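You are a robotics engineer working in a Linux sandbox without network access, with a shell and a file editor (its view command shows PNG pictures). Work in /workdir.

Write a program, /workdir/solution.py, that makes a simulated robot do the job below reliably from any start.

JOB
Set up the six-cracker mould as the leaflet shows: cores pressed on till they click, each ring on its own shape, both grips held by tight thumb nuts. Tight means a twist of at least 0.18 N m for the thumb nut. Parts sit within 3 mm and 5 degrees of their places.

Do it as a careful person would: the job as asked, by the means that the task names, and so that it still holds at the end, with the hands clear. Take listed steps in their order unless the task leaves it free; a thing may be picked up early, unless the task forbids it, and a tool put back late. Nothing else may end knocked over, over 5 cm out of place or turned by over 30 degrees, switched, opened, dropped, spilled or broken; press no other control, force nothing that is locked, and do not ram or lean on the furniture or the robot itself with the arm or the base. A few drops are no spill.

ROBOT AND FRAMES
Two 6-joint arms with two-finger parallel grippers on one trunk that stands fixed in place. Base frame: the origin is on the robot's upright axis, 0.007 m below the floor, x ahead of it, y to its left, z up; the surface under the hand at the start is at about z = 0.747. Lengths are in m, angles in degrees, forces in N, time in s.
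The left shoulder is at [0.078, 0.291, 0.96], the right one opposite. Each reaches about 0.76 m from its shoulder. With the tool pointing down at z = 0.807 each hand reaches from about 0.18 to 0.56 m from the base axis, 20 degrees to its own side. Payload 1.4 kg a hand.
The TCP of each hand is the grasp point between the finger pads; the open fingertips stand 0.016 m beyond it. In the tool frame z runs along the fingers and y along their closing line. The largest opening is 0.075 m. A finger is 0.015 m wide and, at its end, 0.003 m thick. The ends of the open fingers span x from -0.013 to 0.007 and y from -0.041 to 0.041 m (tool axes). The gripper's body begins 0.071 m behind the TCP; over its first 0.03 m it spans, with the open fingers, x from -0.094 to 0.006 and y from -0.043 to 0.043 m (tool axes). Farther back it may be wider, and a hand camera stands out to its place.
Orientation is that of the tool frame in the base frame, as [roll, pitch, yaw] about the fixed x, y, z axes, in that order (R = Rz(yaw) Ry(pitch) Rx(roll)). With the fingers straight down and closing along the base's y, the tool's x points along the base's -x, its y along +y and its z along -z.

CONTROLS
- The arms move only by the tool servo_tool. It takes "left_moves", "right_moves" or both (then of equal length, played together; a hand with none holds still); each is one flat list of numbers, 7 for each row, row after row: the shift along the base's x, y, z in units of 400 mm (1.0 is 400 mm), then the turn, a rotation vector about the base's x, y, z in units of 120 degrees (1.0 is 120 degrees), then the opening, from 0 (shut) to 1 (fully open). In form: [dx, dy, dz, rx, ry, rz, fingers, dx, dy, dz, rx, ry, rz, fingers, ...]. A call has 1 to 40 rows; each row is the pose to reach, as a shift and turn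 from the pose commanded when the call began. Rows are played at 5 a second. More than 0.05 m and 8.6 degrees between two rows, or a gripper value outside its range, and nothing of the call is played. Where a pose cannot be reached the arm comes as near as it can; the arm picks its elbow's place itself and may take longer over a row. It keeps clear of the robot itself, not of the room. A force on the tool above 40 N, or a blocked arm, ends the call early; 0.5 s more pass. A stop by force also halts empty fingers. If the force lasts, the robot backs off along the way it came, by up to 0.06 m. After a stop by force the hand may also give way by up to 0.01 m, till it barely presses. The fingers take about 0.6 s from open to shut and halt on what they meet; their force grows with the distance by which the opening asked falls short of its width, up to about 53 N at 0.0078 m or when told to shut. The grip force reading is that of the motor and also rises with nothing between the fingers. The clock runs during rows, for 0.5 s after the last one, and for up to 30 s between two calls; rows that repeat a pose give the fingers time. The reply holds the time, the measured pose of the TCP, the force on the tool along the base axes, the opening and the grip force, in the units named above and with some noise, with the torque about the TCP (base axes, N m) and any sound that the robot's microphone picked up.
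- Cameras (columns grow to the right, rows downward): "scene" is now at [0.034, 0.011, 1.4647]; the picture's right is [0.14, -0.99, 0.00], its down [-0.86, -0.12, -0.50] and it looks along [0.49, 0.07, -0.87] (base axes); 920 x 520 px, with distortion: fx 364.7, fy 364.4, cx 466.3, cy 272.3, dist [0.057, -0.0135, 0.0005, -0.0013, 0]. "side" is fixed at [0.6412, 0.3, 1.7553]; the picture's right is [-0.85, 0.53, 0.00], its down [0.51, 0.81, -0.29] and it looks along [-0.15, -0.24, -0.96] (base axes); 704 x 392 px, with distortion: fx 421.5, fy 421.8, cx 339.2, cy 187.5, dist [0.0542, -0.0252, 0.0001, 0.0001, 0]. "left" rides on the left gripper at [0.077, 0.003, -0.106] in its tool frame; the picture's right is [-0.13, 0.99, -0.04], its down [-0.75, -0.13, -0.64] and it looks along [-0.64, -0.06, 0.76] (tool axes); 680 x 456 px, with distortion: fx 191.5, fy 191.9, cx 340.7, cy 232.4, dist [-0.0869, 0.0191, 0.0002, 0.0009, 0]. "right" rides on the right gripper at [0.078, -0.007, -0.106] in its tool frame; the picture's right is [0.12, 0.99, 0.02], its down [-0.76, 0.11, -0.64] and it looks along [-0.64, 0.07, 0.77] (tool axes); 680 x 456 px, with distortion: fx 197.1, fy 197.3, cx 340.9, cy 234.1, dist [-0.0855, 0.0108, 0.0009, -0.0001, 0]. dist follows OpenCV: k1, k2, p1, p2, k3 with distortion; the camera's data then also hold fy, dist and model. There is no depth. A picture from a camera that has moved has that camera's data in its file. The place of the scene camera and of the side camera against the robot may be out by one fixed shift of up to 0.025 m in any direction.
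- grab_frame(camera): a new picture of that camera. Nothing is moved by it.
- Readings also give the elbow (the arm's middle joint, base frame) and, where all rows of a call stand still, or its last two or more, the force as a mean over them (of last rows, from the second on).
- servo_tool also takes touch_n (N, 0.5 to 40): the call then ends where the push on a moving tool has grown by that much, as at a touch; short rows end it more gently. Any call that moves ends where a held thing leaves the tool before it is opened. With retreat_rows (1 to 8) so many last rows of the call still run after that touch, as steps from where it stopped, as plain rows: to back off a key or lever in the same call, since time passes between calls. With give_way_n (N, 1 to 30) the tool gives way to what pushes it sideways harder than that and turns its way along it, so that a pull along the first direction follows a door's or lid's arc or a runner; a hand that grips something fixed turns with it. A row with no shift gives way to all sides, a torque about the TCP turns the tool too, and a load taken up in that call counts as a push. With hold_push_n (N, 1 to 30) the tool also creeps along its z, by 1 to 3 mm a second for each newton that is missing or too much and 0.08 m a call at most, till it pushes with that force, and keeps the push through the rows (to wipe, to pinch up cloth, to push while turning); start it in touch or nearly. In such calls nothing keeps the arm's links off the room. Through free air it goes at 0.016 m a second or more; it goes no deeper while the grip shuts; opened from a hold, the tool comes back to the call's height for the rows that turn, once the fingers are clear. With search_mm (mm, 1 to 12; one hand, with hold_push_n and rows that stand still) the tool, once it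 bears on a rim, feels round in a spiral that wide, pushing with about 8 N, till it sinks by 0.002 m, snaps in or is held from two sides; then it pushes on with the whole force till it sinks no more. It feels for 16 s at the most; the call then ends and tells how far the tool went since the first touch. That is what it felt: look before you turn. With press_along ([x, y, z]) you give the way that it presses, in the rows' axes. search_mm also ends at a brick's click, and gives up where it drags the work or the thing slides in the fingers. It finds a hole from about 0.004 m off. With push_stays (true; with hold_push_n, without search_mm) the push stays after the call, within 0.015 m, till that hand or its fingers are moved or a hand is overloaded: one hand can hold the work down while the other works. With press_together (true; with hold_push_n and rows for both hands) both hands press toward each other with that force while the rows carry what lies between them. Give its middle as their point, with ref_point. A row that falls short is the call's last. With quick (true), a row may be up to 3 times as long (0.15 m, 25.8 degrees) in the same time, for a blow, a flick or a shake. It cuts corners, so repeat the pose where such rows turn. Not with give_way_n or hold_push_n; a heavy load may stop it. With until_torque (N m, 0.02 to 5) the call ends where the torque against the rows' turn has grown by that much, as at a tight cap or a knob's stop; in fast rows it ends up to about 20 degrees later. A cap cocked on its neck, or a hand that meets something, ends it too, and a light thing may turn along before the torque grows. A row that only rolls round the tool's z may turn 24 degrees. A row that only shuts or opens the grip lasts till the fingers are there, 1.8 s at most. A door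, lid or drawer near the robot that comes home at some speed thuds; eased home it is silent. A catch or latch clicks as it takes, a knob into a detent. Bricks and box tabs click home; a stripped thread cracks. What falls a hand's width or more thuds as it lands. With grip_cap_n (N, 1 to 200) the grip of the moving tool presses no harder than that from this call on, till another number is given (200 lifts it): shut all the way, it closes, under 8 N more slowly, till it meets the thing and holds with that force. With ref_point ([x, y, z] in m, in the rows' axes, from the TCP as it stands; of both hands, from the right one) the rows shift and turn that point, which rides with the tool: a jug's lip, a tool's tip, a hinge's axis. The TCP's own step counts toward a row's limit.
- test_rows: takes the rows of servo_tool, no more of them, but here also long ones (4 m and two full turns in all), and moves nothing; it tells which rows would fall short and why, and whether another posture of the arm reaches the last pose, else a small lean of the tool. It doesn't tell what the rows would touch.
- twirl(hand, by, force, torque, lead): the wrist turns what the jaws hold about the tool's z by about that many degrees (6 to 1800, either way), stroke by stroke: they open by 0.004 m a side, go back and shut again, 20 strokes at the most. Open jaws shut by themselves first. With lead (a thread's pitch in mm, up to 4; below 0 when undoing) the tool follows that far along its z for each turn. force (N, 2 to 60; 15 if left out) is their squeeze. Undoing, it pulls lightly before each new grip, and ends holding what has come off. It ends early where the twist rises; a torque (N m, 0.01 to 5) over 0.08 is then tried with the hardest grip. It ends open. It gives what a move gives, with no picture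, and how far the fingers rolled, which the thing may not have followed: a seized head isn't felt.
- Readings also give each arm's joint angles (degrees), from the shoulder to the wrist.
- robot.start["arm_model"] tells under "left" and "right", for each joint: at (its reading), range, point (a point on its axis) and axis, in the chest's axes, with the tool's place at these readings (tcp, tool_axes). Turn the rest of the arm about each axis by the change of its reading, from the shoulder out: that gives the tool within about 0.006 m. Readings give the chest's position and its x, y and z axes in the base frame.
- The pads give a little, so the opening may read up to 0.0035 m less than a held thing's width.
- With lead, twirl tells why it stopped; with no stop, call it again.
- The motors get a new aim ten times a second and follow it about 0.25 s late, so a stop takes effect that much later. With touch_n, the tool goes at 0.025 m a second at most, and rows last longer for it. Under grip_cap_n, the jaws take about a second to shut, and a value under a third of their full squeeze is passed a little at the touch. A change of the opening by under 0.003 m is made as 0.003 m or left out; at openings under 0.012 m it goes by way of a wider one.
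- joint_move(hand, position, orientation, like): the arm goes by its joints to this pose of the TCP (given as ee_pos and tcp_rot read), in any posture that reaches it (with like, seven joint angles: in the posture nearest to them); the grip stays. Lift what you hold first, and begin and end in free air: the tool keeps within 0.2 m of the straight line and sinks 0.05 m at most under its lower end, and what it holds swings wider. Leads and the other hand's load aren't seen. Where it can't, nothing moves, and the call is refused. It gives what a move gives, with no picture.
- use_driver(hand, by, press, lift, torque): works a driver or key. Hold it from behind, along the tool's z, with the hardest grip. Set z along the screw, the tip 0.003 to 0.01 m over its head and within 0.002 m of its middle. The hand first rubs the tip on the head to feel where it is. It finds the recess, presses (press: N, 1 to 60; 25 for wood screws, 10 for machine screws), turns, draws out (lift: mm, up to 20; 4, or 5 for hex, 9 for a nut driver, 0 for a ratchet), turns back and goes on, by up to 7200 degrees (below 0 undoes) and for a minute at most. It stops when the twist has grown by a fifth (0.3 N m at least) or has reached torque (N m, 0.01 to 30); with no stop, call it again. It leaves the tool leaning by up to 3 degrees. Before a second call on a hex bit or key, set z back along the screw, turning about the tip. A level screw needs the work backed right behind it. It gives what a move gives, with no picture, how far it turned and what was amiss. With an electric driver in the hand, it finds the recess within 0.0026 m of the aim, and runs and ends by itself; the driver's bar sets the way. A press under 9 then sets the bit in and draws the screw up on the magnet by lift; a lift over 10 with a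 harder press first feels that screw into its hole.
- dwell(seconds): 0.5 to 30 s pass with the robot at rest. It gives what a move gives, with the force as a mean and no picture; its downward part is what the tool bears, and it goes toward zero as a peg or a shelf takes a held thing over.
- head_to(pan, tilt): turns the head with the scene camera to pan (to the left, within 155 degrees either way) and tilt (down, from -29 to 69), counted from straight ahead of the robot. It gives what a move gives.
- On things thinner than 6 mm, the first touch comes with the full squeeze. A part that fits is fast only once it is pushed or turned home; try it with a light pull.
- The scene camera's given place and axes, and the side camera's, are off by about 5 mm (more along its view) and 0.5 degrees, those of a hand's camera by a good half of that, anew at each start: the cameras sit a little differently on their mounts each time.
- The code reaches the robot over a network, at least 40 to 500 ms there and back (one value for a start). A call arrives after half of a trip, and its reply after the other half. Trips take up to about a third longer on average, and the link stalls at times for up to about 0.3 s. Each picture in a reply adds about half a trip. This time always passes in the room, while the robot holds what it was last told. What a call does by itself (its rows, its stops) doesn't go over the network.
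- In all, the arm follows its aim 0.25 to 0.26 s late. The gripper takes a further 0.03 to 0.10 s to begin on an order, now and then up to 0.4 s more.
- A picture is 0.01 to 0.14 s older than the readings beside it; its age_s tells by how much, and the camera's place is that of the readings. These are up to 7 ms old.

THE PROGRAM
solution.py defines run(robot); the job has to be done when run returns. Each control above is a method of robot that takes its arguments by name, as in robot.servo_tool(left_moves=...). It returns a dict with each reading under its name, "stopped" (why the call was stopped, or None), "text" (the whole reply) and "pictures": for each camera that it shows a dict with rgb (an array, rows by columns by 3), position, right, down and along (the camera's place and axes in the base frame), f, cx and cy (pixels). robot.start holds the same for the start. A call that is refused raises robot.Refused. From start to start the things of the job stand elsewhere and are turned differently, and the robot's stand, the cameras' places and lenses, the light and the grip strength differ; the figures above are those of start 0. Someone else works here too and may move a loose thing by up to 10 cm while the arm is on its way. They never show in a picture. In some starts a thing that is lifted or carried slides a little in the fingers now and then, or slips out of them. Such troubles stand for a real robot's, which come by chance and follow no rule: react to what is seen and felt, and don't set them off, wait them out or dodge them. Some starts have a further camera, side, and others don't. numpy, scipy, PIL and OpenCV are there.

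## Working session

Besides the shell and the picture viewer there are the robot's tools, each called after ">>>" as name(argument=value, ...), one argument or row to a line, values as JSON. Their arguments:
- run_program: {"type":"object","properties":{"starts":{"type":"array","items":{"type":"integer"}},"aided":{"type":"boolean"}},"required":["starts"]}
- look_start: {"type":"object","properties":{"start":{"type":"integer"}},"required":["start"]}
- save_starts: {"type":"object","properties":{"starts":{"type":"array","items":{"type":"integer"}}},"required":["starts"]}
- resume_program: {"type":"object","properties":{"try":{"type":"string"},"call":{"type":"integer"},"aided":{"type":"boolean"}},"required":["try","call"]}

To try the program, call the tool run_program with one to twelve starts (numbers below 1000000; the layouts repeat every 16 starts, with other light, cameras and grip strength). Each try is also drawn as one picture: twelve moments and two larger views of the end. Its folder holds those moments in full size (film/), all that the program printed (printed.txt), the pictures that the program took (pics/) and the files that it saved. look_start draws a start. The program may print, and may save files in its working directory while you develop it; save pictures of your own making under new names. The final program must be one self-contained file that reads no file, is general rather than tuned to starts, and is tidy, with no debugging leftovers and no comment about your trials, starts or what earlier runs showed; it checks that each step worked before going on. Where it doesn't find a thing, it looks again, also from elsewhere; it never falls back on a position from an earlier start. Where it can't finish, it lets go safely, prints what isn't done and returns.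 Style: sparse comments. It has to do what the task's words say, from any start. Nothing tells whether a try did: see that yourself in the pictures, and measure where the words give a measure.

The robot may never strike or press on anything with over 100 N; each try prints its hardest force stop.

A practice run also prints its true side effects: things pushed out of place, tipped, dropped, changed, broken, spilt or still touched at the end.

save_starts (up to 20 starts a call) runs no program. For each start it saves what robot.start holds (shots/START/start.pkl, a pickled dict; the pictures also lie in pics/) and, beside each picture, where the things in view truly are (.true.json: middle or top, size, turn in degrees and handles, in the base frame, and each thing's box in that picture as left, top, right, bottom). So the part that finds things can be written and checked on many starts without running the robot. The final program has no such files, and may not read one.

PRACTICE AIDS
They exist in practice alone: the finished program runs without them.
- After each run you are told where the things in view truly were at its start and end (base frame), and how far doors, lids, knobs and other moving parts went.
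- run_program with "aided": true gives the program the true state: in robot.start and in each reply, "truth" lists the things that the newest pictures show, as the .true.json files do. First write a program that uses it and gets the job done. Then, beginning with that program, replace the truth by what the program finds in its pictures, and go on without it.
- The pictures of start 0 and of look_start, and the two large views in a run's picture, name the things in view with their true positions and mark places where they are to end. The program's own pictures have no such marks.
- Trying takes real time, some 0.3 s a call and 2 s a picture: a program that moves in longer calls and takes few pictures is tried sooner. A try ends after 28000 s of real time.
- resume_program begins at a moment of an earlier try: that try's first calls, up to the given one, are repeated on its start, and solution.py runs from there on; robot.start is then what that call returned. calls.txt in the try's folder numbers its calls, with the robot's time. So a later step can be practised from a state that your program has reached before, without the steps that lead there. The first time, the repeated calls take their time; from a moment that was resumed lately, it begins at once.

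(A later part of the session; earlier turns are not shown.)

```bash
cd /workdir && cat dev/src/f_bench.py dev/src/h_cell.py
```

```text
# ---------------------------------------------------------------- what lies where

MAP_CELL, MAP_SIZE = 0.0015, 700


class Bench:
    """The plate, the board under it and the loose parts, as last seen."""

    def __init__(self, plate, k):
        self.plate, self.k, self.parts, self.phantoms = plate, k, [], []
        self.board, self.board_half = plate @ pose(k * np.array([-0.1, 0, PLATE_FOOT])), k * np.array([0.185, 0.275])
        self.home, self.strip, self.steps, self.search_afield = self.board, 0.0, leaflet_steps(k), False
        self.corner, self.clutter = self.board[:3, 3] - MAP_CELL * MAP_SIZE / 2, None

    @property
    def seats(self):
        return [seat for step in self.steps for seat in step]

    @property
    def loose(self):
        return [part for part in self.parts if part.seat is None]

    @property
    def table(self):
        return self.board[2, 3] - self.k * BOARD_THICKNESS

    @property
    def drawn(self):
        return -(inv(self.home) @ self.board)[0, 3]

    def move_plate(self, T):
        """Over more than a nudge, the board and what lies on it go along with the plate."""
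        before, self.plate = self.plate, pose([*T[:2, 3], self.plate[2, 3]], rot_z(yaw_of(T)))
        if norm((self.plate - before)[:3, 3]) > 0.015:
            for part in self.loose:
                part.T, part.verified = self.plate @ inv(before) @ part.T if self.inset(part.middle) > 0 else part.T, False
            self.board = self.plate @ inv(before) @ self.board
        for seat in self.seats:
            if seat.part:
                seat.part.T = self.plate @ seat.place

    def inset(self, X):
        """How far inside the board's edge these points are."""
        return (self.board_half - abs(apply(inv(self.board), X)[..., :2])).min(-1)

    def over_plate(self, X, margin=0.0):
        return (abs(apply(inv(self.plate), X)[..., :2]) < self.k * np.array([0.085, 0.16]) + margin).all(-1)

    def on_brink(self, part):
        """Whether a part lies on the strip of table before the board, at the board's near edge, or may roll there."""
        return apply(inv(self.board), part.middle)[0] + self.board_half[0] < (0.045 if part.lying else 0.008)

    def on_top(self, point):
        """Whether a point is over the board or the table, and not over the plate or the floor."""
        return not self.over_plate(point) and (self.inset(point) > -0.005 or apply(inv(self.home), point)[0] > -self.board_half[0] - self.strip)

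    def level(self, X):
        return np.where(self.inset(X) < 0, self.table, self.board[2, 3])

    def board_corners(self, margin=0.0):
        return apply(self.board, [(*(self.board_half + margin) * s, 0) for s in ((1, 1), (-1, 1), (-1, -1), (1, -1))])

    def solids(self, but=None):
        return [(plate_shape(self.k), self.plate)] + [(p.shape, p.T) for p in self.parts if p is not but]

    def landmarks(self):
        """What shows where the plate is: its bare pads, and the rings and grips that sit on it."""
        rings, grips = self.steps[1:3]
        shape = [pad for pad, seat in zip(pad_tops(self.k), rings) if not seat.done]
        return shape + [seat.part.body.filled(seat.place[:3, 3]) for seat in rings + grips if seat.done]

    def fit_plate(self, view, sigma, reaches, start=None):
        others = [(p.shape, p.T) for p in self.parts if not (p.seat and p.seat.done) or p.seat.small]
        fit = Fit([view], self.landmarks(), self.plate if start is None else start, sigma, others, reaches)
        snap(view, [(self.landmarks(), fit.T)], f'plate {fit.count} {fit.found:.2f}')  # dev
        return fit

    def track_plate(self, view):
        """Finds the plate again near where it was."""
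        poses = [self.plate @ pose(R=rot_z(a)) for a in rad(np.arange(-12, 13, 2))]
        start = search([view], self.landmarks(), poses, 0.04)[0][1]
        fit = self.fit_plate(view, [0.01, 0.01, 1e-5, 1e-5, 1e-5, 0.05], (3, 2, 2), start)
        if fit.merit < 0.25:
            fit = find_plate(view, self.plate[2, 3], self.k, 0.15)
        if not fit:
            raise Trouble("the plate is not to be seen")
        note('plate', mm(difference(fit.T, self.plate)), round(fit.merit, 2))  # dev
        self.move_plate(fit.T)

    def learn_colours(self, views):
        """Sets a camera's white by the grey plate, and its other colours by the things found so far."""
        def pixels(X):
            return np.vstack([v.sample(v.rgb, v.project(X))[v.sees(v.project(X))] for v in views])

        def field(xs, ys, z):
            return pixels(apply(self.plate, self.k * np.array(list(itertools.product(xs, ys, [z])))))

        def hue(rgb):
            return np.median(chroma(rgb, palette.white), 0)

        palette = views[0].palette
        grey = field(np.linspace(-0.07, 0.07, 9), (-0.12, -0.039, 0.039, 0.12), PLATE_TOP)
        palette.white = np.median((grey + 1) / (grey.mean(1, keepdims=True) + 1), 0).astype(np.float32)
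        board = hue(field(np.linspace(-0.26, -0.11, 16), np.linspace(-0.22, 0.22, 30), PLATE_FOOT))
        around = field(np.linspace(-0.35, 0.2, 40), np.linspace(-0.35, 0.35, 40), PLATE_FOOT)
        table = hue(around[chroma(around, palette.white).sum(1) < -0.35])
        palette.colours.update(board=np.array([0.85 * board, 1.15 * board]), table=np.array([0.8 * table, 1.3 * table]),
                               brown=board + [(0.28, -0.05), (0.6, 0.1)])
        for colour in ("brown", *SIDES):
            rgb = [np.zeros((0, 3))]
            for view, part in itertools.product(views, [p for p in self.parts if p.body.colour == colour]):
                X, out, _ = outline(view, part.shape, part.T, self.solids(part))
                X = X - 0.004 * out / norm(out, axis=1, keepdims=True)
                at = view.project(apply(part.T, X if part.body.wall else np.vstack([X, X / 2])))
                rgb.append(view.sample(view.rgb, at)[view.sees(at)])
            rgb = np.vstack(rgb)
            if len(rgb) > 30:
                purity = chroma(rgb, palette.white) @ (np.mean(COLOURS[colour], 0) - np.mean(COLOURS["board"], 0))
                rgb = rgb[purity > np.percentile(purity, 30 if colour in SIDES else 10)]
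                shades = [hue(third) for third in np.array_split(rgb[np.argsort(rgb.sum(1))], 3)]
                pads = [field((x - 0.012, x + 0.012), (y - 0.012, y + 0.012), 0) for c, x, y in PAD_PLACES if c == colour]
                palette.colours[colour] = np.array(shades + [hue(np.vstack(pads))] if pads else [1.2 * shades[0]] + shades)
        palette.update()
        for view in views:
            view.repaint()

    def find_board(self, view):
        """Finds where the table shows behind the plate, before it, and to both sides alike."""
        bounds = []
        for axis, signs, start, span in ((0, [1], 0.05, (-0.24, 0.24)), (0, [-1], 0.18, (-0.24, 0.24)), (1, [1, -1], 0.2, (-0.22, 0.06))):
            steps = np.arange(start, start + 0.22, 0.002)
            grid = np.full((len(steps), 80, 3), self.k * PLATE_FOOT)
            grid[..., axis], grid[..., 1 - axis] = steps[:, None] * np.resize(signs, 80), np.linspace(*span, 80)
            at = view.project(apply(self.plate, grid))
            table = (view.sample(view.likeness("table"), at) * view.sees(at)).sum(1) / (view.sees(at).sum(1) + 1)
            bounds.append(steps[table > 0.5 * table.max()][[0, -1]])
        (far, _), (near, edge), (side, _) = bounds
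        self.board, self.board_half = self.plate @ pose([(far - near) / 2, 0, self.k * PLATE_FOOT]), np.array([(far + near) / 2, side])
        self.fit_board(view, 0.03, 0.0003)
        self.home, self.strip = self.board, edge - near + 0.005

    def fit_board(self, view, size_sigma=1e-5, side_sigma=0.003):
        """Fits the board's rectangle to where it borders on the table."""
        view.maps["wood"] = 1 - view.likeness("table")
        T, half = self.board, self.board_half
        for reach in (9, 6, 3, 2):
            shape = [Prism("wood", 4, 2 * half[0], -self.k * BOARD_THICKNESS, 0, length=2 * half[1])]
            X, at, across = find_edges(view, outline(view, shape, T, self.solids()), T, reach)

            def misses(d):
                moved = apply(T @ pose([*d[:2], 0], rot_z(d[2])), X * [*(1 + d[3:] / half), 1])
                return np.r_[((view.project(moved) - at) * across).sum(1), d[:3] / [0.03, side_sigma, 0.03], d[3:] / size_sigma]

            d = least_squares(misses, np.zeros(5), loss="soft_l1", f_scale=0.3, x_scale="jac").x
            T, half = T @ pose([*d[:2], 0], rot_z(d[2])), half + d[3:]
        self.board, self.board_half = T, half

    def resting(self, view, part, pixel, R):
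        """The pose of a part that rests, turned by R, with its middle at this pixel."""
        height = part.half_height if abs(R[2, 2]) > 0.5 else part.half_width
        beyond = -self.inset(view.on_level(pixel, self.board[2, 3] + height)[0]) / part.half_width
        drop = self.k * BOARD_THICKNESS * np.interp(beyond + 0.8 * (part.kind == "core" and beyond > 0), (0, 0.9, 1.2), (0, 0.5, 1))
        return pose(view.on_level(pixel, self.board[2, 3] + height - drop)[0], R)

    def rest_sigma(self, part, T, views):
        """How freely a part may lie: flat, unless it is astride the board's edge or a ring that has slid off that."""
        inset = self.inset(T[:3, 3])
        astride = inset < 0.018 if part.kind in SIDES else inset < 0.005 and self.inset(apply(T, part.body.points)).max() > -0.003
        height, tilt = (0.0025 if len(views) > 1 else 0.0004) + 0.0012 * astride, 0.2 if astride else 0.003
        return [0.01, 0.01, height, tilt, tilt, 0.5]

    def match(self, views, part, pixel, radius):
        """The best fit of a part near this pixel of the first view."""
        others, height_known = self.solids(part), part.verified and part.inspected
        poses = [pose(part.middle, R) if height_known else self.resting(views[0], part, pixel, R) for R in part.attitudes()]
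        found = search(views, part.shape, poses, radius, others)
        fits = []
        for lying in (False, True):
            for score, T in [f for f in found if (abs(f[1][2, 2]) < 0.5) == lying][:1]:
                if score > 0.2:
                    reaches = (4, 3, 2) if views[0].pixel_size(T[:3, 3]) < 0.0015 else (2, 2)
                    fits.append(Fit(views, part.shape, T, self.rest_sigma(part, T, views), others, reaches))
        return max(fits, key=lambda f: f.merit, default=None)

    def align(self, view, point):
        """Shifts the parts round a point together to where this camera sees them, then fits each."""
        near = [part for part in self.loose if part.T is not None and norm(part.middle - point) < part.body.radius + 0.085]
        shifts = disc(0.012, 0.0015)
        scores = -5 * norm(shifts, axis=1)
        for part in near:
            scores += contrast(view, outline(view, part.shape, part.T, self.solids(part), 4), part.T, shifts, 2.5)[0]
        note('  align', len(near), mm(shifts[scores.argmax()]))  # dev
        for part in near:
            part.T = shifted(part.T, shifts[scores.argmax()])
        for part in near:
            if part.inspected:
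                fit = Fit([view], part.shape, part.T, [0.002, 0.002, 1e-4, 1e-3, 1e-3, 0.1], self.solids(part), (3, 2))
                part.T = fit.T if fit.merit > 0.55 else part.T

    def unhidden(self, view, shape, T):
        return len(outline(view, shape, T, self.solids())[0]) / len(outline(view, shape, T)[0])

    def detect(self, view, kind, margin):
        """Fits of this kind of part to all that the known things leave unexplained, the best first."""
        part, fits = Part(kind, self.k, None), []
        free = view.cover(self.board_corners(margin), 0) & (view.blind == 0) & (view.likeness(part.body.colour) > (0.7 if kind == "core" else 0.5))
        for shape, T in self.solids():
            free &= ~view.cover(apply(T, shape[0].points), 1)
        for _ in range(3):
            known = len(fits)
            solid = free.astype(np.uint8)
            if not part.body.wall:
                solid = cv2.morphologyEx(solid, cv2.MORPH_OPEN, np.ones((3, 3), np.uint8))
            for left, top, width, height, area in cv2.connectedComponentsWithStats(solid)[2][1:]:
                pixel = (left + (width - 1) / 2, top + (height - 1) / 2)
                size = view.pixel_size(view.on_level(pixel, self.board[2, 3])[0])
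                if area * size ** 2 < 0.2 * part.body.radius * part.half_width:
                    continue
                fit = self.match([view], part, pixel, min(abs(size * max(width, height) / 2 - part.body.radius) + 0.008, 0.07))
                apart = fit and all(norm(fit.T[:3, 3] - other.T[:3, 3]) > 1.6 * part.half_width for other in fits + self.parts)
                if apart and fit.merit > 0.3 and self.on_top(fit.T[:3, 3]) and self.unhidden(view, part.shape, fit.T) > 0.5:
                    fits.append(fit)
                    free &= ~view.mask(apply(fit.T, part.body.points), 1)
                else:
                    free[top:top + height, left:left + width] &= width * height > 2500
            if len(fits) == known:
                break
        return sorted(fits, key=lambda f: -f.merit)

    def missing(self, kind):
        return COUNTS[kind] - sum(part.kind == kind for part in self.parts)

    def add_missing(self, view, margin, least=0.3):
        for kind in COUNTS:
            for fit in self.detect(view, kind, margin) if self.missing(kind) else []:
                doubts = sum(norm(fit.T[:3, 3] - place) < 0.015 for place in self.phantoms)
                if fit.merit > (0.6 if doubts else least) and self.missing(kind):
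                    self.parts.append(Part(kind, self.k, fit.T, doubts))
                    self.parts[-1].merit = fit.merit  # dev

    def dismiss(self, part):
        self.parts.remove(part)
        self.phantoms.append(part.middle)

    def weed(self, view):
        """Dismisses what the head took for a part, if it does not show in this picture from near by."""
        for part in self.loose:
            if not part.verified and norm(part.middle - view.eye) < 0.3 and view.sees(view.project(part.points)).all():
                fit = self.match([view], part, view.project(part.middle), 0.015)
                if not fit or fit.merit < 0.3:
                    note('  weeded', part, mm(part.middle), fit and fit.merit)  # dev
                    self.dismiss(part)

    def survey(self, view):
        """Finds the loose parts anew. What a hand has seen from near by stands unless this picture tells otherwise."""
        before = [part for part in self.loose if view.sees(view.project(part.points)).mean() > 0.5]
        self.parts = [part for part in self.parts if part not in before]
        self.add_missing(view, 0.05)
        if self.search_afield:
            self.add_missing(view, 0.16, 0.45)
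        found = self.loose
        for old, new in sorted(itertools.product(before, found), key=lambda pair: norm(pair[0].middle - pair[1].middle)):
            if old in before and new in found and old.kind == new.kind and norm(old.middle - new.middle) < 0.013:
                before.remove(old)
                found.remove(new)
                self.parts[self.parts.index(new)] = old
                old.inspected &= not old.lying
                if not old.verified or not old.inspected:
                    old.T = new.T
        for old in before:
            old.inspected = old.kind != "core"
            if self.missing(old.kind):
                self.parts.append(old)

    def map_clutter(self, view):
        """What is not bare table counts as low where it lies beside the board, and as tall where it is large and behind it."""
        X = np.dstack([np.moveaxis(np.indices((MAP_SIZE, MAP_SIZE)), 0, -1) * MAP_CELL + self.corner[:2],
                       np.full((MAP_SIZE, MAP_SIZE), self.table)])
        known = view.cover(self.board_corners(0.004), 1)
        for shape, T in self.solids():
            known |= view.mask(apply(T, shape[0].points), 3)
        taken = (view.sample(np.maximum(view.likeness("table"), known), view.project(X)) < 0.5).astype(np.uint8)
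        depth = apply(inv(self.board), X)[..., 0] / self.board_half[0]
        remote = self.inset(X) < -0.035
        for part in self.loose:
            remote &= norm((X - part.middle)[..., :2], axis=-1) > part.body.radius + 0.025
        low = (cv2.morphologyEx(taken, cv2.MORPH_OPEN, np.ones((5, 5))) > 0) & (depth > -1)
        tall = (cv2.morphologyEx(taken, cv2.MORPH_OPEN, np.ones((25, 25))) > 0) & (depth > 0.7)
        trunk = (abs(X) < TRUNK_CORNER).all(-1)
        self.clutter = self.table + np.select([tall, trunk, low, remote & (depth > -1)], [0.3, 0.09, 0.045, 0.025])

    def relief(self, but=None):
        """The height of the highest thing over each cell of the map."""
        bodies = [self.board_corners()] + [part.points for part in self.parts if part is not but]
        bodies += [apply(self.plate, prism.points) for prism in plate_shape(self.k) + plate_fittings(self.k)]
        heights = np.zeros((MAP_SIZE, MAP_SIZE))
        for X in sorted(bodies, key=lambda X: X[:, 2].max()):
            hull = cv2.convexHull(((X - self.corner)[:, 1::-1] / MAP_CELL).round().astype(np.int32))
            cv2.fillConvexPoly(heights, hull, round(X[:, 2].max(), 3))
        return np.maximum(heights, self.clutter)


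# ---------------------------------------------------------------- looking and getting about

# Reach, bearing off the plate, height, azimuth, lean and roll of the views in which a hand gets to know its errors.
CALIBRATION_VIEWS = [
    (0.50, 0, 0.15, 0, 35, 0), (0.58, 0, 0.12, 0, 45, 0), (0.50, 18, 0.11, -50, 30, 20), (0.44, 12, 0.10, -30, 15, 0),
    (0.38, 25, 0.10, -45, 5, 0), (0.36, 0, 0.17, 0, 35, 0), (0.42, -12, 0.10, 30, 15, 0), (0.50, -14, 0.11, 45, 30, -20),
    (0.53, 0, 0.09, 0, 20, 25), (0.44, 0, 0.08, 0, 0, 0), (0.38, -10, 0.08, 75, -5, 0), (0.52, 5, 0.08, -10, 15, -25)]
WORK_HEIGHT = 0.775
CUBE = np.array(list(itertools.product((-1, 1), repeat=3)))


class Cell:
    """The robot at the bench: what it sees and how it gets about."""

    def __init__(self, robot):
        self.robot, self.arms = robot, [Arm(robot, "left"), Arm(robot, "right")]
        self.palette, self.head_error = Palette(), np.eye(4)
        self.bench, self.hands, self.centre = None, [], np.array([0.6, 0, WORK_HEIGHT])
        self.setbacks, self.whim = 0, np.random.default_rng(0)

    def route(self, arm, goal):
        """Swings to these joint angles, lifted at the shoulder as little as clears everything."""
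        ways = [np.array([arm.q, goal]) - [0, lift, 0, 0, 0, 0] for lift in rad([0, 2, 4, 7, 10, 14, 19, 25])]
        blocked = [0]
        if self.bench and arm in self.hands:
            room, points = Room(self.bench, arm.held), hand_points(arm, max(arm.gap, arm.opening))
            if arm.held:
                load = apply(arm.hold, np.vstack([arm.held.bulk * [share, share, 1] for share in (0.2, 0.6, 1)]))
                points = np.vstack([points, np.pad(load, ((0, 0), (0, 2)))])
            qs = np.array([np.linspace(*way, 30) for way in ways])
            clearance = room.clearance(arm.footing @ forward(arm.side, qs + arm.joint_error(goal, 0)), points + [0, 0, 0, 0.018, 0.012])
            blocked = (clearance < 0).sum(1) + (body_clearance(arm.side, qs, max(arm.gap, arm.opening)) < 0.004).sum(1)
        way = ways[np.argmin(blocked)]
        arm.swing(*(way if way is not ways[0] else []), goal)

    def park(self, arm):
        outward = np.clip(rad(30) - arm.side * arm.bearing(self.centre), 0, rad(50))
        q = np.r_[-outward, rad([-15, 90, 65, 0, 0])]
        if abs(arm.q - q).max() > rad(4):
            self.route(arm, q)

    def approach(self, arm, T, height=0.0, lift=0.0, alone=True):
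        """Brings the hand to some height over a pose, and higher still by a lift at the shoulder."""
        for other in self.arms:
            if alone and other is not arm:
                self.park(other)
        self.route(arm, arm.above(arm.solve(T), height) - [0, lift, 0, 0, 0, 0])

    def overview(self):
        for arm in self.arms:
            self.park(arm)
        picture = self.robot.grab_frame(camera="scene")["pictures"]["scene"]
        view = View(picture, self.head_error @ camera_pose(picture), self.palette)
        view.hide(TRUNK_CORNER * CUBE[1::2], 2)
        for arm in self.arms:
            tool, _, joints = chain(arm.side, arm.q)
            joints = [arm.root - 0.03 * UP, *joints[1:5], apply(tool, PALM.mean(0))]
            for ends in zip(joints, joints[1:]):
                view.hide(np.vstack([end + 0.042 * CUBE for end in ends]), 2)
        return view

    def face_plate(self):
        for pan in (None, 0, 35, -35):
            if pan is not None:
                self.robot.head_to(pan=pan, tilt=50)
            view = self.overview()
            fit = find_plate(view, WORK_HEIGHT, 1, 0.15)
            if fit:
                self.centre = view.on_level(view.project(fit.T[:3, 3]), WORK_HEIGHT)[0]
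                self.robot.head_to(pan=float(deg(angle_of(self.centre))), tilt=55)
                return
        raise Trouble("the plate is not to be seen")

    def tour(self, arm):
        """Pictures of the plate from many postures."""
        shots = []
        for reach, off, height, azimuth, lean, roll in CALIBRATION_VIEWS:
            bearing = arm.bearing(self.centre) - arm.side * rad(off)
            place = (arm.root + min(reach, arm.distance(self.centre) - 0.02) * heading(bearing)) * [1, 1, 0]
            T = hand_pose(place + (WORK_HEIGHT + height) * UP, bearing - arm.side * rad(azimuth), rad(lean), arm.side * rad(roll))
            if arm.spare(T, FULL_GAP) > rad(1):
                self.approach(arm, T)
                shots.append(arm.shoot())
        return shots

    def get_bearings(self):
        """Calibrates the arms and the cameras on the plate and finds the parts."""
        self.face_plate()
        self.hands = [arm for arm in self.arms if arm.distance(self.centre) < 0.8]
        shots, sightings, tips, plate = {arm: self.tour(arm) for arm in self.hands}, [], {}, None
        for arm in self.hands:
            views = [arm.view(*shot) for shot in shots[arm]]
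            pixels = find_finger_tips(views, arm.gap)
            if pixels is not None:
                tips[arm] = (views[0], arm.gap, pixels)
            for shot, view in zip(shots[arm], views):
                fit = find_plate(view, WORK_HEIGHT, 1, 1)
                if fit:
                    sightings.append(Sighting(arm, shot, view, Fit([view], pad_tops(1), fit.T, [1] * 6, reaches=(2, 2))))
                    plate = fit.T
            note('calibration', arm.name, len(views), sum(s.arm is arm for s in sightings), arm in tips)  # dev
            if sum(s.arm is arm for s in sightings) < 5:
                raise Trouble(f"the {arm.name} hand does not find the plate")
        bench = Bench(*calibrate(sightings, tips, plate))
        view = self.overview()
        fit = find_plate(view, bench.plate[2, 3], bench.k, 0.15)
        if not fit:
            raise Trouble("the plate is not to be seen")
        level = pose(fit.T[:3, 3], rot_z(yaw_of(fit.T)))
        error = bench.plate @ inv(Fit([view], pad_tops(bench.k), level, [0.03] * 3 + [1e-4, 1e-4, 0.1], reaches=(2, 2)).T)
        self.head_error, view.T = error @ self.head_error, error @ view.T
        for _ in range(2):
            bench.learn_colours([view])
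            bench.find_board(view)
            bench.parts = []
            bench.survey(view)
        for arm in self.hands:
            bench.learn_colours([arm.view(*shot) for shot in shots[arm]])
        bench.map_clutter(view)
        self.bench = bench

    def survey(self):
        view = self.overview()
        self.bench.track_plate(view)
        self.bench.fit_board(view)
        self.bench.survey(view)
        snap(view, [(p.shape, p.T) for p in self.bench.loose], 'survey', 200)  # dev
        audit(self)  # dev

    def look_at(self, arm, point, side=None, height=0.055):
        """A picture of a point from near by: low down, and from along the line of this azimuth if one is given."""
        beyond, lean, azimuth = mesh((0, 0.025, 0.05), LEANS[::2], AZIMUTHS)
        poses = hand_pose(point + height * UP + beyond[:, None] * heading(azimuth), azimuth, lean)
        costs = Room(self.bench).rate(arm, poses, FULL_GAP)[0] + 3 * (arm.spare(poses, FULL_GAP) < rad(5)) + 20 * beyond
        costs += lean_cost(lean - rad(15)) - 0.3 * np.cos(azimuth - arm.bearing(point)) + 0.5 * self.setbacks * self.whim.random(costs.shape)
        if side is not None:
            costs += 6 * np.sin(azimuth - side) ** 2
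        if costs.min() == np.inf:
            raise Trouble("a place cannot be looked at")
        arm.opening = FULL_GAP
        self.approach(arm, poses[costs.argmin()])
        return arm.look()

    def nearest_hand(self, point):
        return min(self.hands, key=lambda arm: abs(arm.distance(point) - 0.4))

    def sweep(self):
        """The hands look over the board for what the head does not find."""
        bench = self.bench
        for y, x in itertools.product((0.7, 0, -0.7), (-0.7, 0.3)):
            if any(bench.missing(kind) for kind in COUNTS):
                point = apply(bench.board, [*bench.board_half * (x, y), 0])
                arm = self.nearest_hand(point)
                point += (np.clip(arm.distance(point), 0.24, 0.58) - arm.distance(point)) * heading(arm.bearing(point))
                view = self.look_at(arm, point, height=0.14)
                bench.weed(view)
                bench.add_missing(view, 0.1, 0.55)
                snap(view, [(p.shape, p.T) for p in bench.loose], 'sweep', 220)  # dev
        bench.search_afield |= any(bench.missing(kind) for kind in COUNTS)

    def sight(self, part, views, radius):
        """Fits a loose part to a hand's pictures of it; tells whether it shows in them."""
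        fit = self.bench.match(views, part, views[0].project(part.middle), radius)
        for view in views: snap(view, [(part.shape, fit.T if fit else part.T)], f'{part.kind} {fit.merit if fit else 0:.2f}')  # dev
        if fit: note('  locate', part.kind, mm(fit.T[:3, 3] - part.middle), 'tilt %.0f merit %.2f' % (deg(tilt_of(fit.T)), fit.merit))  # dev
        if not fit or fit.merit < 0.26:
            return False
        part.T, part.verified = fit.T, True
        return True

    def locate(self, part, views, radius):
        if not self.sight(part, views, radius):
            self.bench.dismiss(part)
            raise Trouble(f"a {part} is not where it was seen")

    def inspect(self, core):
        """Tells from two sides whether a core stands or lies, and at which end its hole is."""
        arm = self.nearest_hand(core.middle)
        views = [self.look_at(arm, core.middle, angle_of(core.T[:, 2]) + np.pi / 2 if core.lying else arm.bearing(core.middle) + np.pi / 4)]
        self.bench.align(views[0], core.middle)
        views.append(self.look_at(arm, core.middle, azimuth_of(arm.tool) + np.pi / 2))
        self.locate(core, views, 0.008)
        if hole_darkness(views[0], core)[1] < 0.65 > hole_darkness(views[1], core)[1] and core.lying:
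            views = [self.look_at(arm, core.middle, angle_of(core.T[:, 2]), 0.04), *views]
            self.locate(core, views, 0.003)
        end, squareness, darkness = max((hole_darkness(view, core) for view in views), key=lambda found: found[1])
        note('  hole', arm.name, 'lying' if core.lying else 'standing', 'cos %.2f dark %.2f' % (squareness, darkness))  # dev
        if (darkness > 0.25) == (end > 0):
            core.T = core.T @ pose(R=rot_x(np.pi))
        core.inspected = True
```

```bash
cd /workdir && cat dev/src/g_plan.py dev/src/j_job.py
```

```text
# ---------------------------------------------------------------- choosing grasps and places

LEANS = rad(np.arange(0, 51, 5))
AZIMUTHS = rad(np.arange(0, 360, 15))
PLAY = np.array([0.010, 0.0065, 0.004])
WALL_OPENINGS = (0.023, 0.018, 0.014, 0.010, 0.006)
Move = namedtuple("Move", "cost arm part lean pick place seat by_ends", defaults=[None] * 7)
NO_MOVE = Move(np.inf)


def cheapest(moves):
    return min(moves, key=lambda move: move.cost, default=NO_MOVE)


def hand_points(arm, opening):
    """Points on the hand, each with the room it needs below and beside it."""
    rows = []
    for back in (0, 0.004, 0.008, 0.013, 0.019, 0.027, 0.037, 0.047, 0.057, 0.064, 0.069, 0.071, 0.082):
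        rear, outer = -np.interp(back, (0, 0.057, 0.066, 0.071), (0.004, 0.057, 0.073, 0.095)), opening / 2 + 0.003 + 0.26 * back
        for x, y in ((0.007, opening / 2), (rear, opening / 2), (0.007, outer), (rear / 2, outer), (rear, outer)):
            rows += [(x, side * y, 0.015 - back, 0.05 * back, 0.07 * back) for side in (-1, 1)]
    rows += [(x, y, -0.071, 0.005, 0.008) for x in (-0.094, -0.07, 0.006) for y in np.linspace(-0.043, 0.043, 5)]
    rows += [(x, y, -0.1, 0.005, 0.008) for x in (-0.094, 0.006) for y in (-0.043, 0, 0.043)]
    for lens in (arm.mount[:3, 3], (0.075, 0, -0.114)):
        rows += [(*lens, 0.015, 0.011), (*lens, 0.008, 0.018)]
    return np.array(rows + [(*-TOOL, 0.055, 0.045)])


def tip_drop(lean):
    """How far the finger tips reach below the pinch."""
    return 0.007 * np.cos(lean) + 0.006 * abs(np.sin(lean))


class Room:
    """For any point over the bench, how far it is sideways from the nearest thing that reaches its height.

    One part may be left out. Where a hand sees that part sunk into the board, it sees all round it as much lower."""

    def __init__(self, bench, but=None):
        heights = bench.relief(but)
        self.corner, self.levels = bench.corner, np.unique(heights[::2, ::2])
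        cells = (cv2.distanceTransform((heights <= z).astype(np.uint8), cv2.DIST_L2, 5) for z in (0, *self.levels))
        self.fields = np.array([cv2.convertScaleAbs(np.minimum(distances, 85), alpha=3) for distances in cells])
        if but:
            self.levels -= np.clip(bench.level(but.middle) + 0.0005 - but.points[:, 2].min(), 0, 0.004)

    def free(self, X, below=0.0):
        i, j = np.moveaxis(np.clip((X - self.corner)[..., :2] / MAP_CELL + 0.5, 0, MAP_SIZE - 1).astype(int), -1, 0)
        return (self.fields[np.searchsorted(self.levels, X[..., 2] - below), i, j] / 3 - 0.5) * MAP_CELL

    def clearance(self, T, points):
        return (self.free(apply(T, points[:, :3]), points[:, 3]) - points[:, 4]).min(-1)

    def rate(self, arm, T, width):
        """The cost of each hand pose round something of this width, infinite where it won't do, and the opening to use."""
        openings = np.clip(width + 2 * PLAY, 0, FULL_GAP)
        costs, reached = np.full(T.shape[:-2] + PLAY.shape, np.inf), arm.spare(T) > rad(1.5)
        for i, opening in enumerate(openings):
            room, spare = np.minimum(self.clearance(T[reached], hand_points(arm, opening)), PLAY[i]), arm.spare(T[reached], opening)
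            cost = 3 * (1 - room / PLAY[0]) ** 4 + 5 * np.maximum(1 - room / 0.003, 0) + 2 * np.maximum(1 - spare / rad(14), 0) ** 2
            costs[..., i][reached] = np.where((room > 0) & (spare > rad(1.5)), cost, np.inf)
        return costs.min(-1), openings[costs.argmin(-1)]


def lean_cost(lean):
    return ((lean - rad(20)) / rad(30)) ** 2


def vagueness(arm, lean, T):
    """A hand that leans far sees poorly what it holds, and a stretched arm comes to rest far off its aim."""
    return 1.5 * max((lean - rad(35)) / rad(7), 0) ** 2 + 4 * max(1 - arm.spare(T) / rad(8), 0)


def grasps(part, T, leans, by_ends=False):
    """Hand poses, by lean and azimuth, that take a part at pose T. A lying one is first taken towards its lower end."""
    leans, along = np.reshape(leans, (-1, 1)), angle_of(T[:, 2])
    if abs(T[2, 2]) >= 0.5:
        level = T if T[2, 2] > 0 else T @ pose(R=rot_x(np.pi))
        return level @ hand_pose(part.pinch, part.azimuths, leans)
    point = T[:3, 3] + np.maximum(tip_drop(leans) + 0.0012 - part.half_width, 0)[..., None] * UP
    if by_ends:
        aside = np.outer([0, 0.004, -0.004] * 2, heading(along + np.pi / 2))
        return hand_pose(point + aside + 0.0015 * UP, along + np.repeat([np.pi / 2, -np.pi / 2], 3), leans)
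    return hand_pose(point + 0.002 * T[:3, 2], along + np.array([np.pi, 0]), leans)


def wall_pose(point, azimuth, lean, roll, opening=0.0):
    """The hand, rolled onto its side, with the tip of its lower finger at a point."""
    return hand_pose(point, azimuth, lean, roll) @ pose([0.004, np.sign(roll) * opening / 2, -0.007])


class Planner:
    """The ways to move one part, as things lie now. It is not put down near a part that is to be shunned."""

    def __init__(self, bench, hands, part, shunned=None):
        self.bench, self.hands, self.part, self.shunned, self.room = bench, hands, part, shunned, Room(bench, part)
        xs, ys = (np.arange(margin - half, half - 0.02, 0.016) for half, margin in zip(bench.board_half, (0.06, 0.024)))
        spots = apply(bench.board, list(itertools.product(xs, ys, [0])))
        around = self.space(spots) - part.half_width
        good = (around > 0.011) & (norm((spots - part.middle)[:, :2], axis=1) > 0.02 * (part.failures > 0))
        self.spots = spots[good]
        self.spot_costs = 2 * np.maximum(1 - around[good] / 0.045, 0) ** 2 + norm(self.spots - part.middle, axis=1)
        self.whim, self.rated = np.random.default_rng(part.failures), {}

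    def space(self, X):
        """The free board round these points."""
        space = np.minimum(self.room.free(X + 0.003 * UP), self.bench.inset(X))
        return np.minimum(space, norm(X - self.shunned.middle, axis=-1) - self.shunned.half_width - 0.04) if self.shunned else space

    def rate(self, arm, T, by_ends=False):
        """After failures some chance enters, so that another way gets tried."""
        costs = self.room.rate(arm, T, self.part.width(by_ends))[0]
        return costs + 0.5 * min(self.part.failures, 3) * self.whim.random(costs.shape)

    def best_by_lean(self, arm, T, leans):
        poses = grasps(self.part, T, leans)
        ahead = poses[..., 1, 1] * np.cos(arm.bearing(T[:3, 3])) - poses[..., 0, 1] * np.sin(arm.bearing(T[:3, 3]))
        costs = self.rate(arm, poses) + 0.3 * (1 - ahead)
        return costs.min(1), poses[np.arange(len(poses)), costs.argmin(1)]

    def seatings(self, seats):
        """For each arm and lean, the best way into one of the seats, as yet without a pick."""
        for arm in self.hands:
            ways = [(*self.best_by_lean(arm, self.bench.plate @ seat.place, LEANS), seat) for seat in seats]
            for i, lean in enumerate(LEANS):
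                move = cheapest(Move(costs[i] + lean_cost(lean) + vagueness(arm, lean, places[i]), arm, self.part, lean, None, places[i], seat)
                                for costs, places, seat in ways)
                if move.cost < np.inf:
                    yield move

    def to_seat(self, seats):
        moves = []
        for move in self.seatings(seats):
            (cost,), (pick,) = self.best_by_lean(move.arm, self.part.T, move.lean)
            moves.append(move._replace(cost=move.cost + cost, pick=pick))
        return cheapest(moves)

    def spot_poses(self, lean, lying):
        height = max(tip_drop(lean) + 0.0012, self.part.half_width) if lying else self.part.half_height + self.part.pinch[2]
        return hand_pose(self.spots[:, None] + height * UP, AZIMUTHS, lean)

    def rate_spots(self, arm, lean, lying, by_ends=False):
        key = (arm, lean, lying, by_ends)
        if key not in self.rated:
            self.rated[key] = self.rate(arm, self.spot_poses(lean, lying), by_ends)
        return self.rated[key]

    def handiness(self, seats):
        """For each spot and azimuth, the cost of bringing the upright part from there into a seat."""
        seatings = sorted(self.seatings(seats), key=lambda move: move.cost)
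        takers = [move for arm in self.hands for move in [m for m in seatings if m.arm is arm][:2]]
        takers = takers or [Move(0, arm, lean=rad(40)) for arm in self.hands]
        costs = np.min([move.cost + self.rate_spots(move.arm, move.lean, False) for move in takers], 0)
        return np.min([np.roll(costs, int(round(a / AZIMUTHS[1])), 1) for a in self.part.azimuths], 0)

    def best_spot(self, arm, lean, lying, later=0, by_ends=False):
        costs = self.rate_spots(arm, lean, lying, by_ends) + later + self.spot_costs[:, None]
        if self.part.kind == "grip":
            axis = self.spots[:, None, None] + np.linspace(-0.055, 0.055, 7)[:, None] * heading(AZIMUTHS)[:, None]
            costs[self.space(axis).min(-1) < 0.024] = np.inf
        return (costs.min(), self.spot_poses(lean, lying).reshape(-1, 4, 4)[costs.argmin()]) if costs.size else (np.inf, None)

    def to_spot(self, seats):
        """A move to a free spot on the board that leaves the part upright, or a step nearer to that."""
        later = np.minimum(self.handiness(seats), np.inf if seats and self.part.upright else 8)
        if self.part.lying:
            return cheapest(move for arm in self.hands for move in (*self.uprightings(arm, later), *self.turnings(arm, later)))
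        moves = []
        for arm in self.hands:
            leans = LEANS[[0, 2, 4, 6, 8, 9, 10]] if self.part.upright else rad([45, 50])
            for lean, cost, pick in zip(leans, *self.best_by_lean(arm, self.part.T, leans)):
                if cost < np.inf:
                    more, place = self.best_spot(arm, lean, False, later) if self.part.upright else self.best_spot(arm, rad(-25), True)
                    moves.append(Move(cost + more + lean_cost(lean), arm, self.part, lean, pick, place))
        return cheapest(moves)

    def put_aside(self, arm):
        """Where to put down a part that is in the hand, so that it stands if that can be had."""
        axis = arm.hold[:3, 2]
        lean = np.arctan2(-axis[0], -axis[2])
        lying = not rad(-35) < lean < rad(55)
        cost, place = self.best_spot(arm, np.clip(wrap(lean + np.pi / 2, np.pi) if lying else lean, rad(-35), rad(50)), lying)
        return place if cost < np.inf else None

    def by_wall(self, arm):
        """How to take a ring by its near wall: the hand's poses while it closes, the ring's pose in it, and where to put it down."""
        ring, ways = self.part, []
        turn, lean, height = mesh(rad([0, 10, -10, 20, -20]), rad(np.arange(20, 66, 5)), (0.005, 0.009, 0.013))
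        for normal, roll in itertools.product(ring.body.normals, rad([90, -90])):
            ahead, foot = -ring.T[:3, :3] @ normal, ring.half_width * normal - ring.half_height * UP
            if ahead @ heading(arm.bearing(ring.middle)) > 0.65:
                tips, azimuth = apply(ring.T, foot) + height[:, None] * UP, angle_of(ahead) + turn
                picks = wall_pose(tips - 0.005 * ahead, azimuth, lean, roll, WALL_OPENINGS[0])
                costs = self.room.rate(arm, picks, WALL_OPENINGS[0] - 2 * PLAY[-1])[0] + 3 * lean + 3 * abs(turn) + 200 * height
                costs[arm.spare(shifted(picks, 0.007 * ahead - 0.004 * UP)) < 0] += 10
                i = (costs + 0.3 * ring.failures * self.whim.random(costs.shape)).argmin()
                closing = [wall_pose(tips[i] + 0.002 * ahead - 0.004 * UP, azimuth[i], lean[i], roll, gap) for gap in WALL_OPENINGS]
                ways.append((costs[i], roll, [picks[i], *closing], inv(wall_pose(foot + height[i] * UP, angle_of(-normal), 0, roll))))
        cost, roll, *poses = min(ways, key=lambda way: way[0], default=(np.inf, 0))
        spot, azimuth, lean = mesh(range(len(self.spots)), AZIMUTHS, rad([0, 10, 20]))
        places = wall_pose(self.spots[spot] + 0.005 * UP - ring.half_width * heading(azimuth), azimuth, lean, roll)
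        costs = cost + self.room.rate(arm, places, ring.body.wall)[0] + self.spot_costs[spot] + 2 * lean
        if costs.min(initial=np.inf) == np.inf:
            raise Trouble(f"a {ring} is out of reach")
        note('wall', ring.kind, arm.name, 'distance %.3f' % arm.distance(ring.middle), 'lean', deg([np.pi - tilt_of(poses[0][0]), lean[costs.argmin()], roll]).round(), 'cost %.1f %.1f' % (cost, costs.min()), mm(places[costs.argmin()][:3, 3]))  # dev
        return *poses, places[costs.argmin()]

    def stroke(self, point):
        """The arm, lean and run of azimuths that turn a nut at this point farthest clockwise in one grip."""
        ways = []
        for arm, lean in itertools.product(self.hands, LEANS):
            azimuths = arm.bearing(point) + rad(np.arange(77, -78, -7))
            costs = self.room.rate(arm, hand_pose(point, azimuths, lean), self.part.width())[0]
            for limit in (0.15, 0.5, 1.2):
                for first, last in np.nonzero(np.diff(np.r_[False, costs < limit, False]))[0].reshape(-1, 2):
                    worth = np.log(last - first) - limit - abs(lean - rad(15)) + 0.2 * self.part.failures * self.whim.random()
                    ways += [(worth, arm, lean, azimuths[first:last])] * int(last - first > 6)
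        if not ways:
            raise Trouble("there is no room to turn a nut")
        return max(ways, key=lambda way: way[0])[1:]

    def uprightings(self, arm, later):
        """The hand swings a lying part most of the way up, and it rocks the rest."""
        leans = np.arange(-40, 56, 5)
        picks = grasps(self.part, self.part.T, rad(leans))
        stand = functools.cache(lambda lean: self.best_spot(arm, rad(lean), False, later))
        for ((i, flipped), cost), rest in itertools.product(np.ndenumerate(self.rate(arm, picks)), (0, 5, 10, 15, 20)):
            lean = leans[i] + (90 - rest) * (1 if flipped else -1)
            if cost < np.inf and -40 <= lean <= 50:
                yield Move(cost + stand(lean)[0] + (rest / 14) ** 2, arm, self.part, rad(leans[i]), picks[i, flipped], stand(lean)[1])

    def turnings(self, arm, later):
        """A lying part, taken by its sides or by its ends, is laid where it can be stood up next."""
        steep = np.min([self.rate_spots(hand, rad(45), True) for hand in self.hands], 0) + later.min(initial=8) + 3
        for by_ends, lean in itertools.product((False, True), rad([-20, 0, 15, 30, 40])):
            picks = grasps(self.part, self.part.T, lean, by_ends)[0]
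            for pick, cost in zip(picks, self.rate(arm, picks, by_ends)):
                if cost < np.inf:
                    turn = azimuth_of(pick) - angle_of(-self.part.T[:, 2])
                    more, place = self.best_spot(arm, lean, True, np.roll(steep, round(turn / AZIMUTHS[1]), 1), by_ends)
                    off = norm(apply(pick, PINCH) - self.part.middle)
                    yield Move(cost + more + lean_cost(lean) / 4 + 100 * off, arm, self.part, lean, pick, place, None, by_ends)


# ---------------------------------------------------------------- the job

EASY_REACH, LONGEST_DRAW = {"core": 0.595, "nut": 0.56, **dict.fromkeys(SIDES, 0.63)}, 0.135
MOST_SETBACKS, MOST_ROUNDS = 8, 40


class Job(Worker):
    """Decides what to do next."""

    busy = None

    def wanted_draw(self):
        """How far the board has to be drawn up to bring the seats and the rings within easy reach."""
        bench = self.bench
        places = [(seat.kind, apply(bench.plate, seat.place[:3, 3])) for seat in bench.seats if seat.small]
        places += [(part.kind, part.middle) for part in bench.loose if part.kind in SIDES]
        for draw in np.arange(0, LONGEST_DRAW, 0.005):
            if all(min(arm.distance(X - draw * bench.plate[:3, 0]) for arm in self.hands) < EASY_REACH[kind] for kind, X in places):
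                return draw
        return LONGEST_DRAW

    def deliver(self, part, seats, shunned=None):
        """Brings a part into one of the seats by as many moves as that needs; with no seats, just out of the way."""
        self.busy = part
        for _ in range(5):
            if not part.inspected:
                self.inspect(part)
            planner = Planner(self.bench, self.hands, part, shunned)
            move = planner.to_seat(seats) if part.upright else NO_MOVE
            if move.cost > 3:
                detour = planner.to_spot(seats)
                move = cheapest([move, detour._replace(cost=detour.cost + 1.5)])
            note('MOVE', self.robot.n, part.kind, mm(part.middle), 'tilt %.0f' % deg(tilt_of(part.T)), 'cost %.1f' % move.cost, move.cost < np.inf and (move.arm.name, int(round(deg(move.lean))), int(deg(azimuth_of(move.pick))), str(move.seat), mm(move.place[:3, 3]).tolist(), int(deg(azimuth_of(move.place))), int(180 - deg(tilt_of(move.place)))))  # dev
            if move.cost == np.inf:
                return False
            self.take(move)
            if move.seat:
                self.put_in(move)
                return True
            self.set_down(move.arm, move.place)
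            if not seats:
                return True
        raise Trouble(f"a {part} does not get to its place")

    def make_room(self, part):
        """Moves one of a part's neighbours away from it; tells whether there was one that could be moved."""
        others = sorted((other for other in self.bench.loose if other is not part), key=lambda other: other.distance(part.middle))
        return any(self.deliver(other, [], part) for other in others if other.distance(part.middle) < part.half_width + 0.04)

    def draw_board(self, draw):
        """Secures a part that might fall off the table; once there is none, draws the board up."""
        bench = self.bench
        ahead = [part for part in bench.loose if bench.on_brink(part) and bench.inset(part.middle) < 0]
        parts = [part for part in bench.loose if part in ahead or bench.on_brink(part) and part.failures < 3]
        parts.sort(key=lambda p: (p.failures, bench.inset(p.middle)))
        if any(self.deliver(part, []) for part in parts) or any(map(self.make_room, parts)):
            return
        if ahead:
            raise Trouble(f"a {ahead[0]} lies in the board's way")
        self.slide_board(bench.drawn - draw)

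    def free(self, part):
        """Does something about a part that cannot be taken as it lies; tells whether there was anything to do."""
        arm, self.busy = self.nearest_hand(part.middle), part
        if part.kind in SIDES and arm.distance(part.middle) > 0.62:
            self.fetch(part)
        elif not part.verified:
            self.locate(part, [self.look_at(arm, part.middle, height=0.08)], 0.025)
        else:
            return self.make_room(part)
        return True

    def advance(self, step):
        """Does one thing towards a step of the leaflet."""
        bench = self.bench
        for seat in step:
            if seat.part and not seat.finished:
                self.busy = seat.part
                return self.tighten(seat) if seat.kind == "nut" else self.press_again(seat)
        seats = [seat for seat in step if not seat.part]
        parts = [part for part in bench.loose if any(seat.kind == part.kind for seat in seats)]
        parts.sort(key=lambda p: (p.failures, not bench.on_brink(p), p.lying, self.nearest_hand(p.middle).distance(p.middle)))
        if any(self.deliver(part, [seat for seat in seats if seat.kind == part.kind]) for part in parts) or any(map(self.free, parts)):
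            return None
        bench.phantoms = []
        self.sweep()
        raise Trouble(f"no part for the {seats[0]} can be had")

    def attempt(self, action, *arguments):
        """Tries an action and tells whether it worked; after a failure the hands are brought clear."""
        self.busy = None
        try:
            action(*arguments)
        except (Trouble, self.robot.Refused) as trouble:
            note('TROUBLE', self.robot.n, trouble, [f.name for f in _tb.extract_tb(trouble.__traceback__)][1:])  # dev
            self.setbacks += 1
            if self.busy:
                self.busy.failures += 1
            if self.setbacks > MOST_SETBACKS:
                raise
            print(f"Trying again: {trouble}")
            self.attempt(self.recover)
            return False
        return True

    def insist(self, action):
        while not self.attempt(action):
            continue
        self.setbacks = 0

    def work(self, until, action, argument):
        """Looks the bench over and does one more thing, until the goal is met."""
        for _ in range(MOST_ROUNDS):
            if until():
                return
            self.attempt(self.survey)
            save(self, ' '.join(str(int(sum(s.done for s in st))) for st in self.bench.steps))  # dev
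            if self.attempt(action, argument):
                self.setbacks = 0
        raise Trouble("the work makes no headway")

    def put_back(self):
        self.survey()
        if self.bench.drawn > 0.025:
            self.slide_board(self.bench.drawn - 0.005)
            self.survey()
        note('drawn at end', mm(self.bench.drawn))  # dev
        if self.bench.drawn > 0.035:
            raise Trouble("the board is not back in its place")

    def prepare(self):
        self.insist(self.get_bearings)
        self.attempt(self.sweep)

    def assemble(self):
        bench, draw = self.bench, self.wanted_draw()
        note('k %.3f draw %.3f' % (bench.k, draw), 'board', mm(bench.board_half), 'strip', mm(bench.strip))  # dev
        if bench.drawn > 0.02: draw = 0  # dev
        if len(self.hands) > 1:
            self.work(lambda: bench.drawn > draw - 0.028, self.draw_board, draw)
        for step in bench.steps:
            if bench.steps.index(step) < self.skip: continue  # dev
            self.work(lambda: all(seat.finished for seat in step), self.advance, step)
        self.insist(self.put_back)

    def withdraw(self):
        for action in (self.recover, self.overview):
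            with contextlib.suppress(Trouble, self.robot.Refused):
                action()


def run(robot):
    job = Job(robot)
    try:
        job.prepare()
        job.assemble()
    except (Trouble, robot.Refused) as trouble:
        print(f"Stopping: {trouble}")
        job.withdraw()
    undone = [str(seat) for seat in (job.bench.seats if job.bench else sum(leaflet_steps(1), [])) if not seat.done]
    print("Not done: " + ", ".join(undone) if undone else "The mould is set up.")
```

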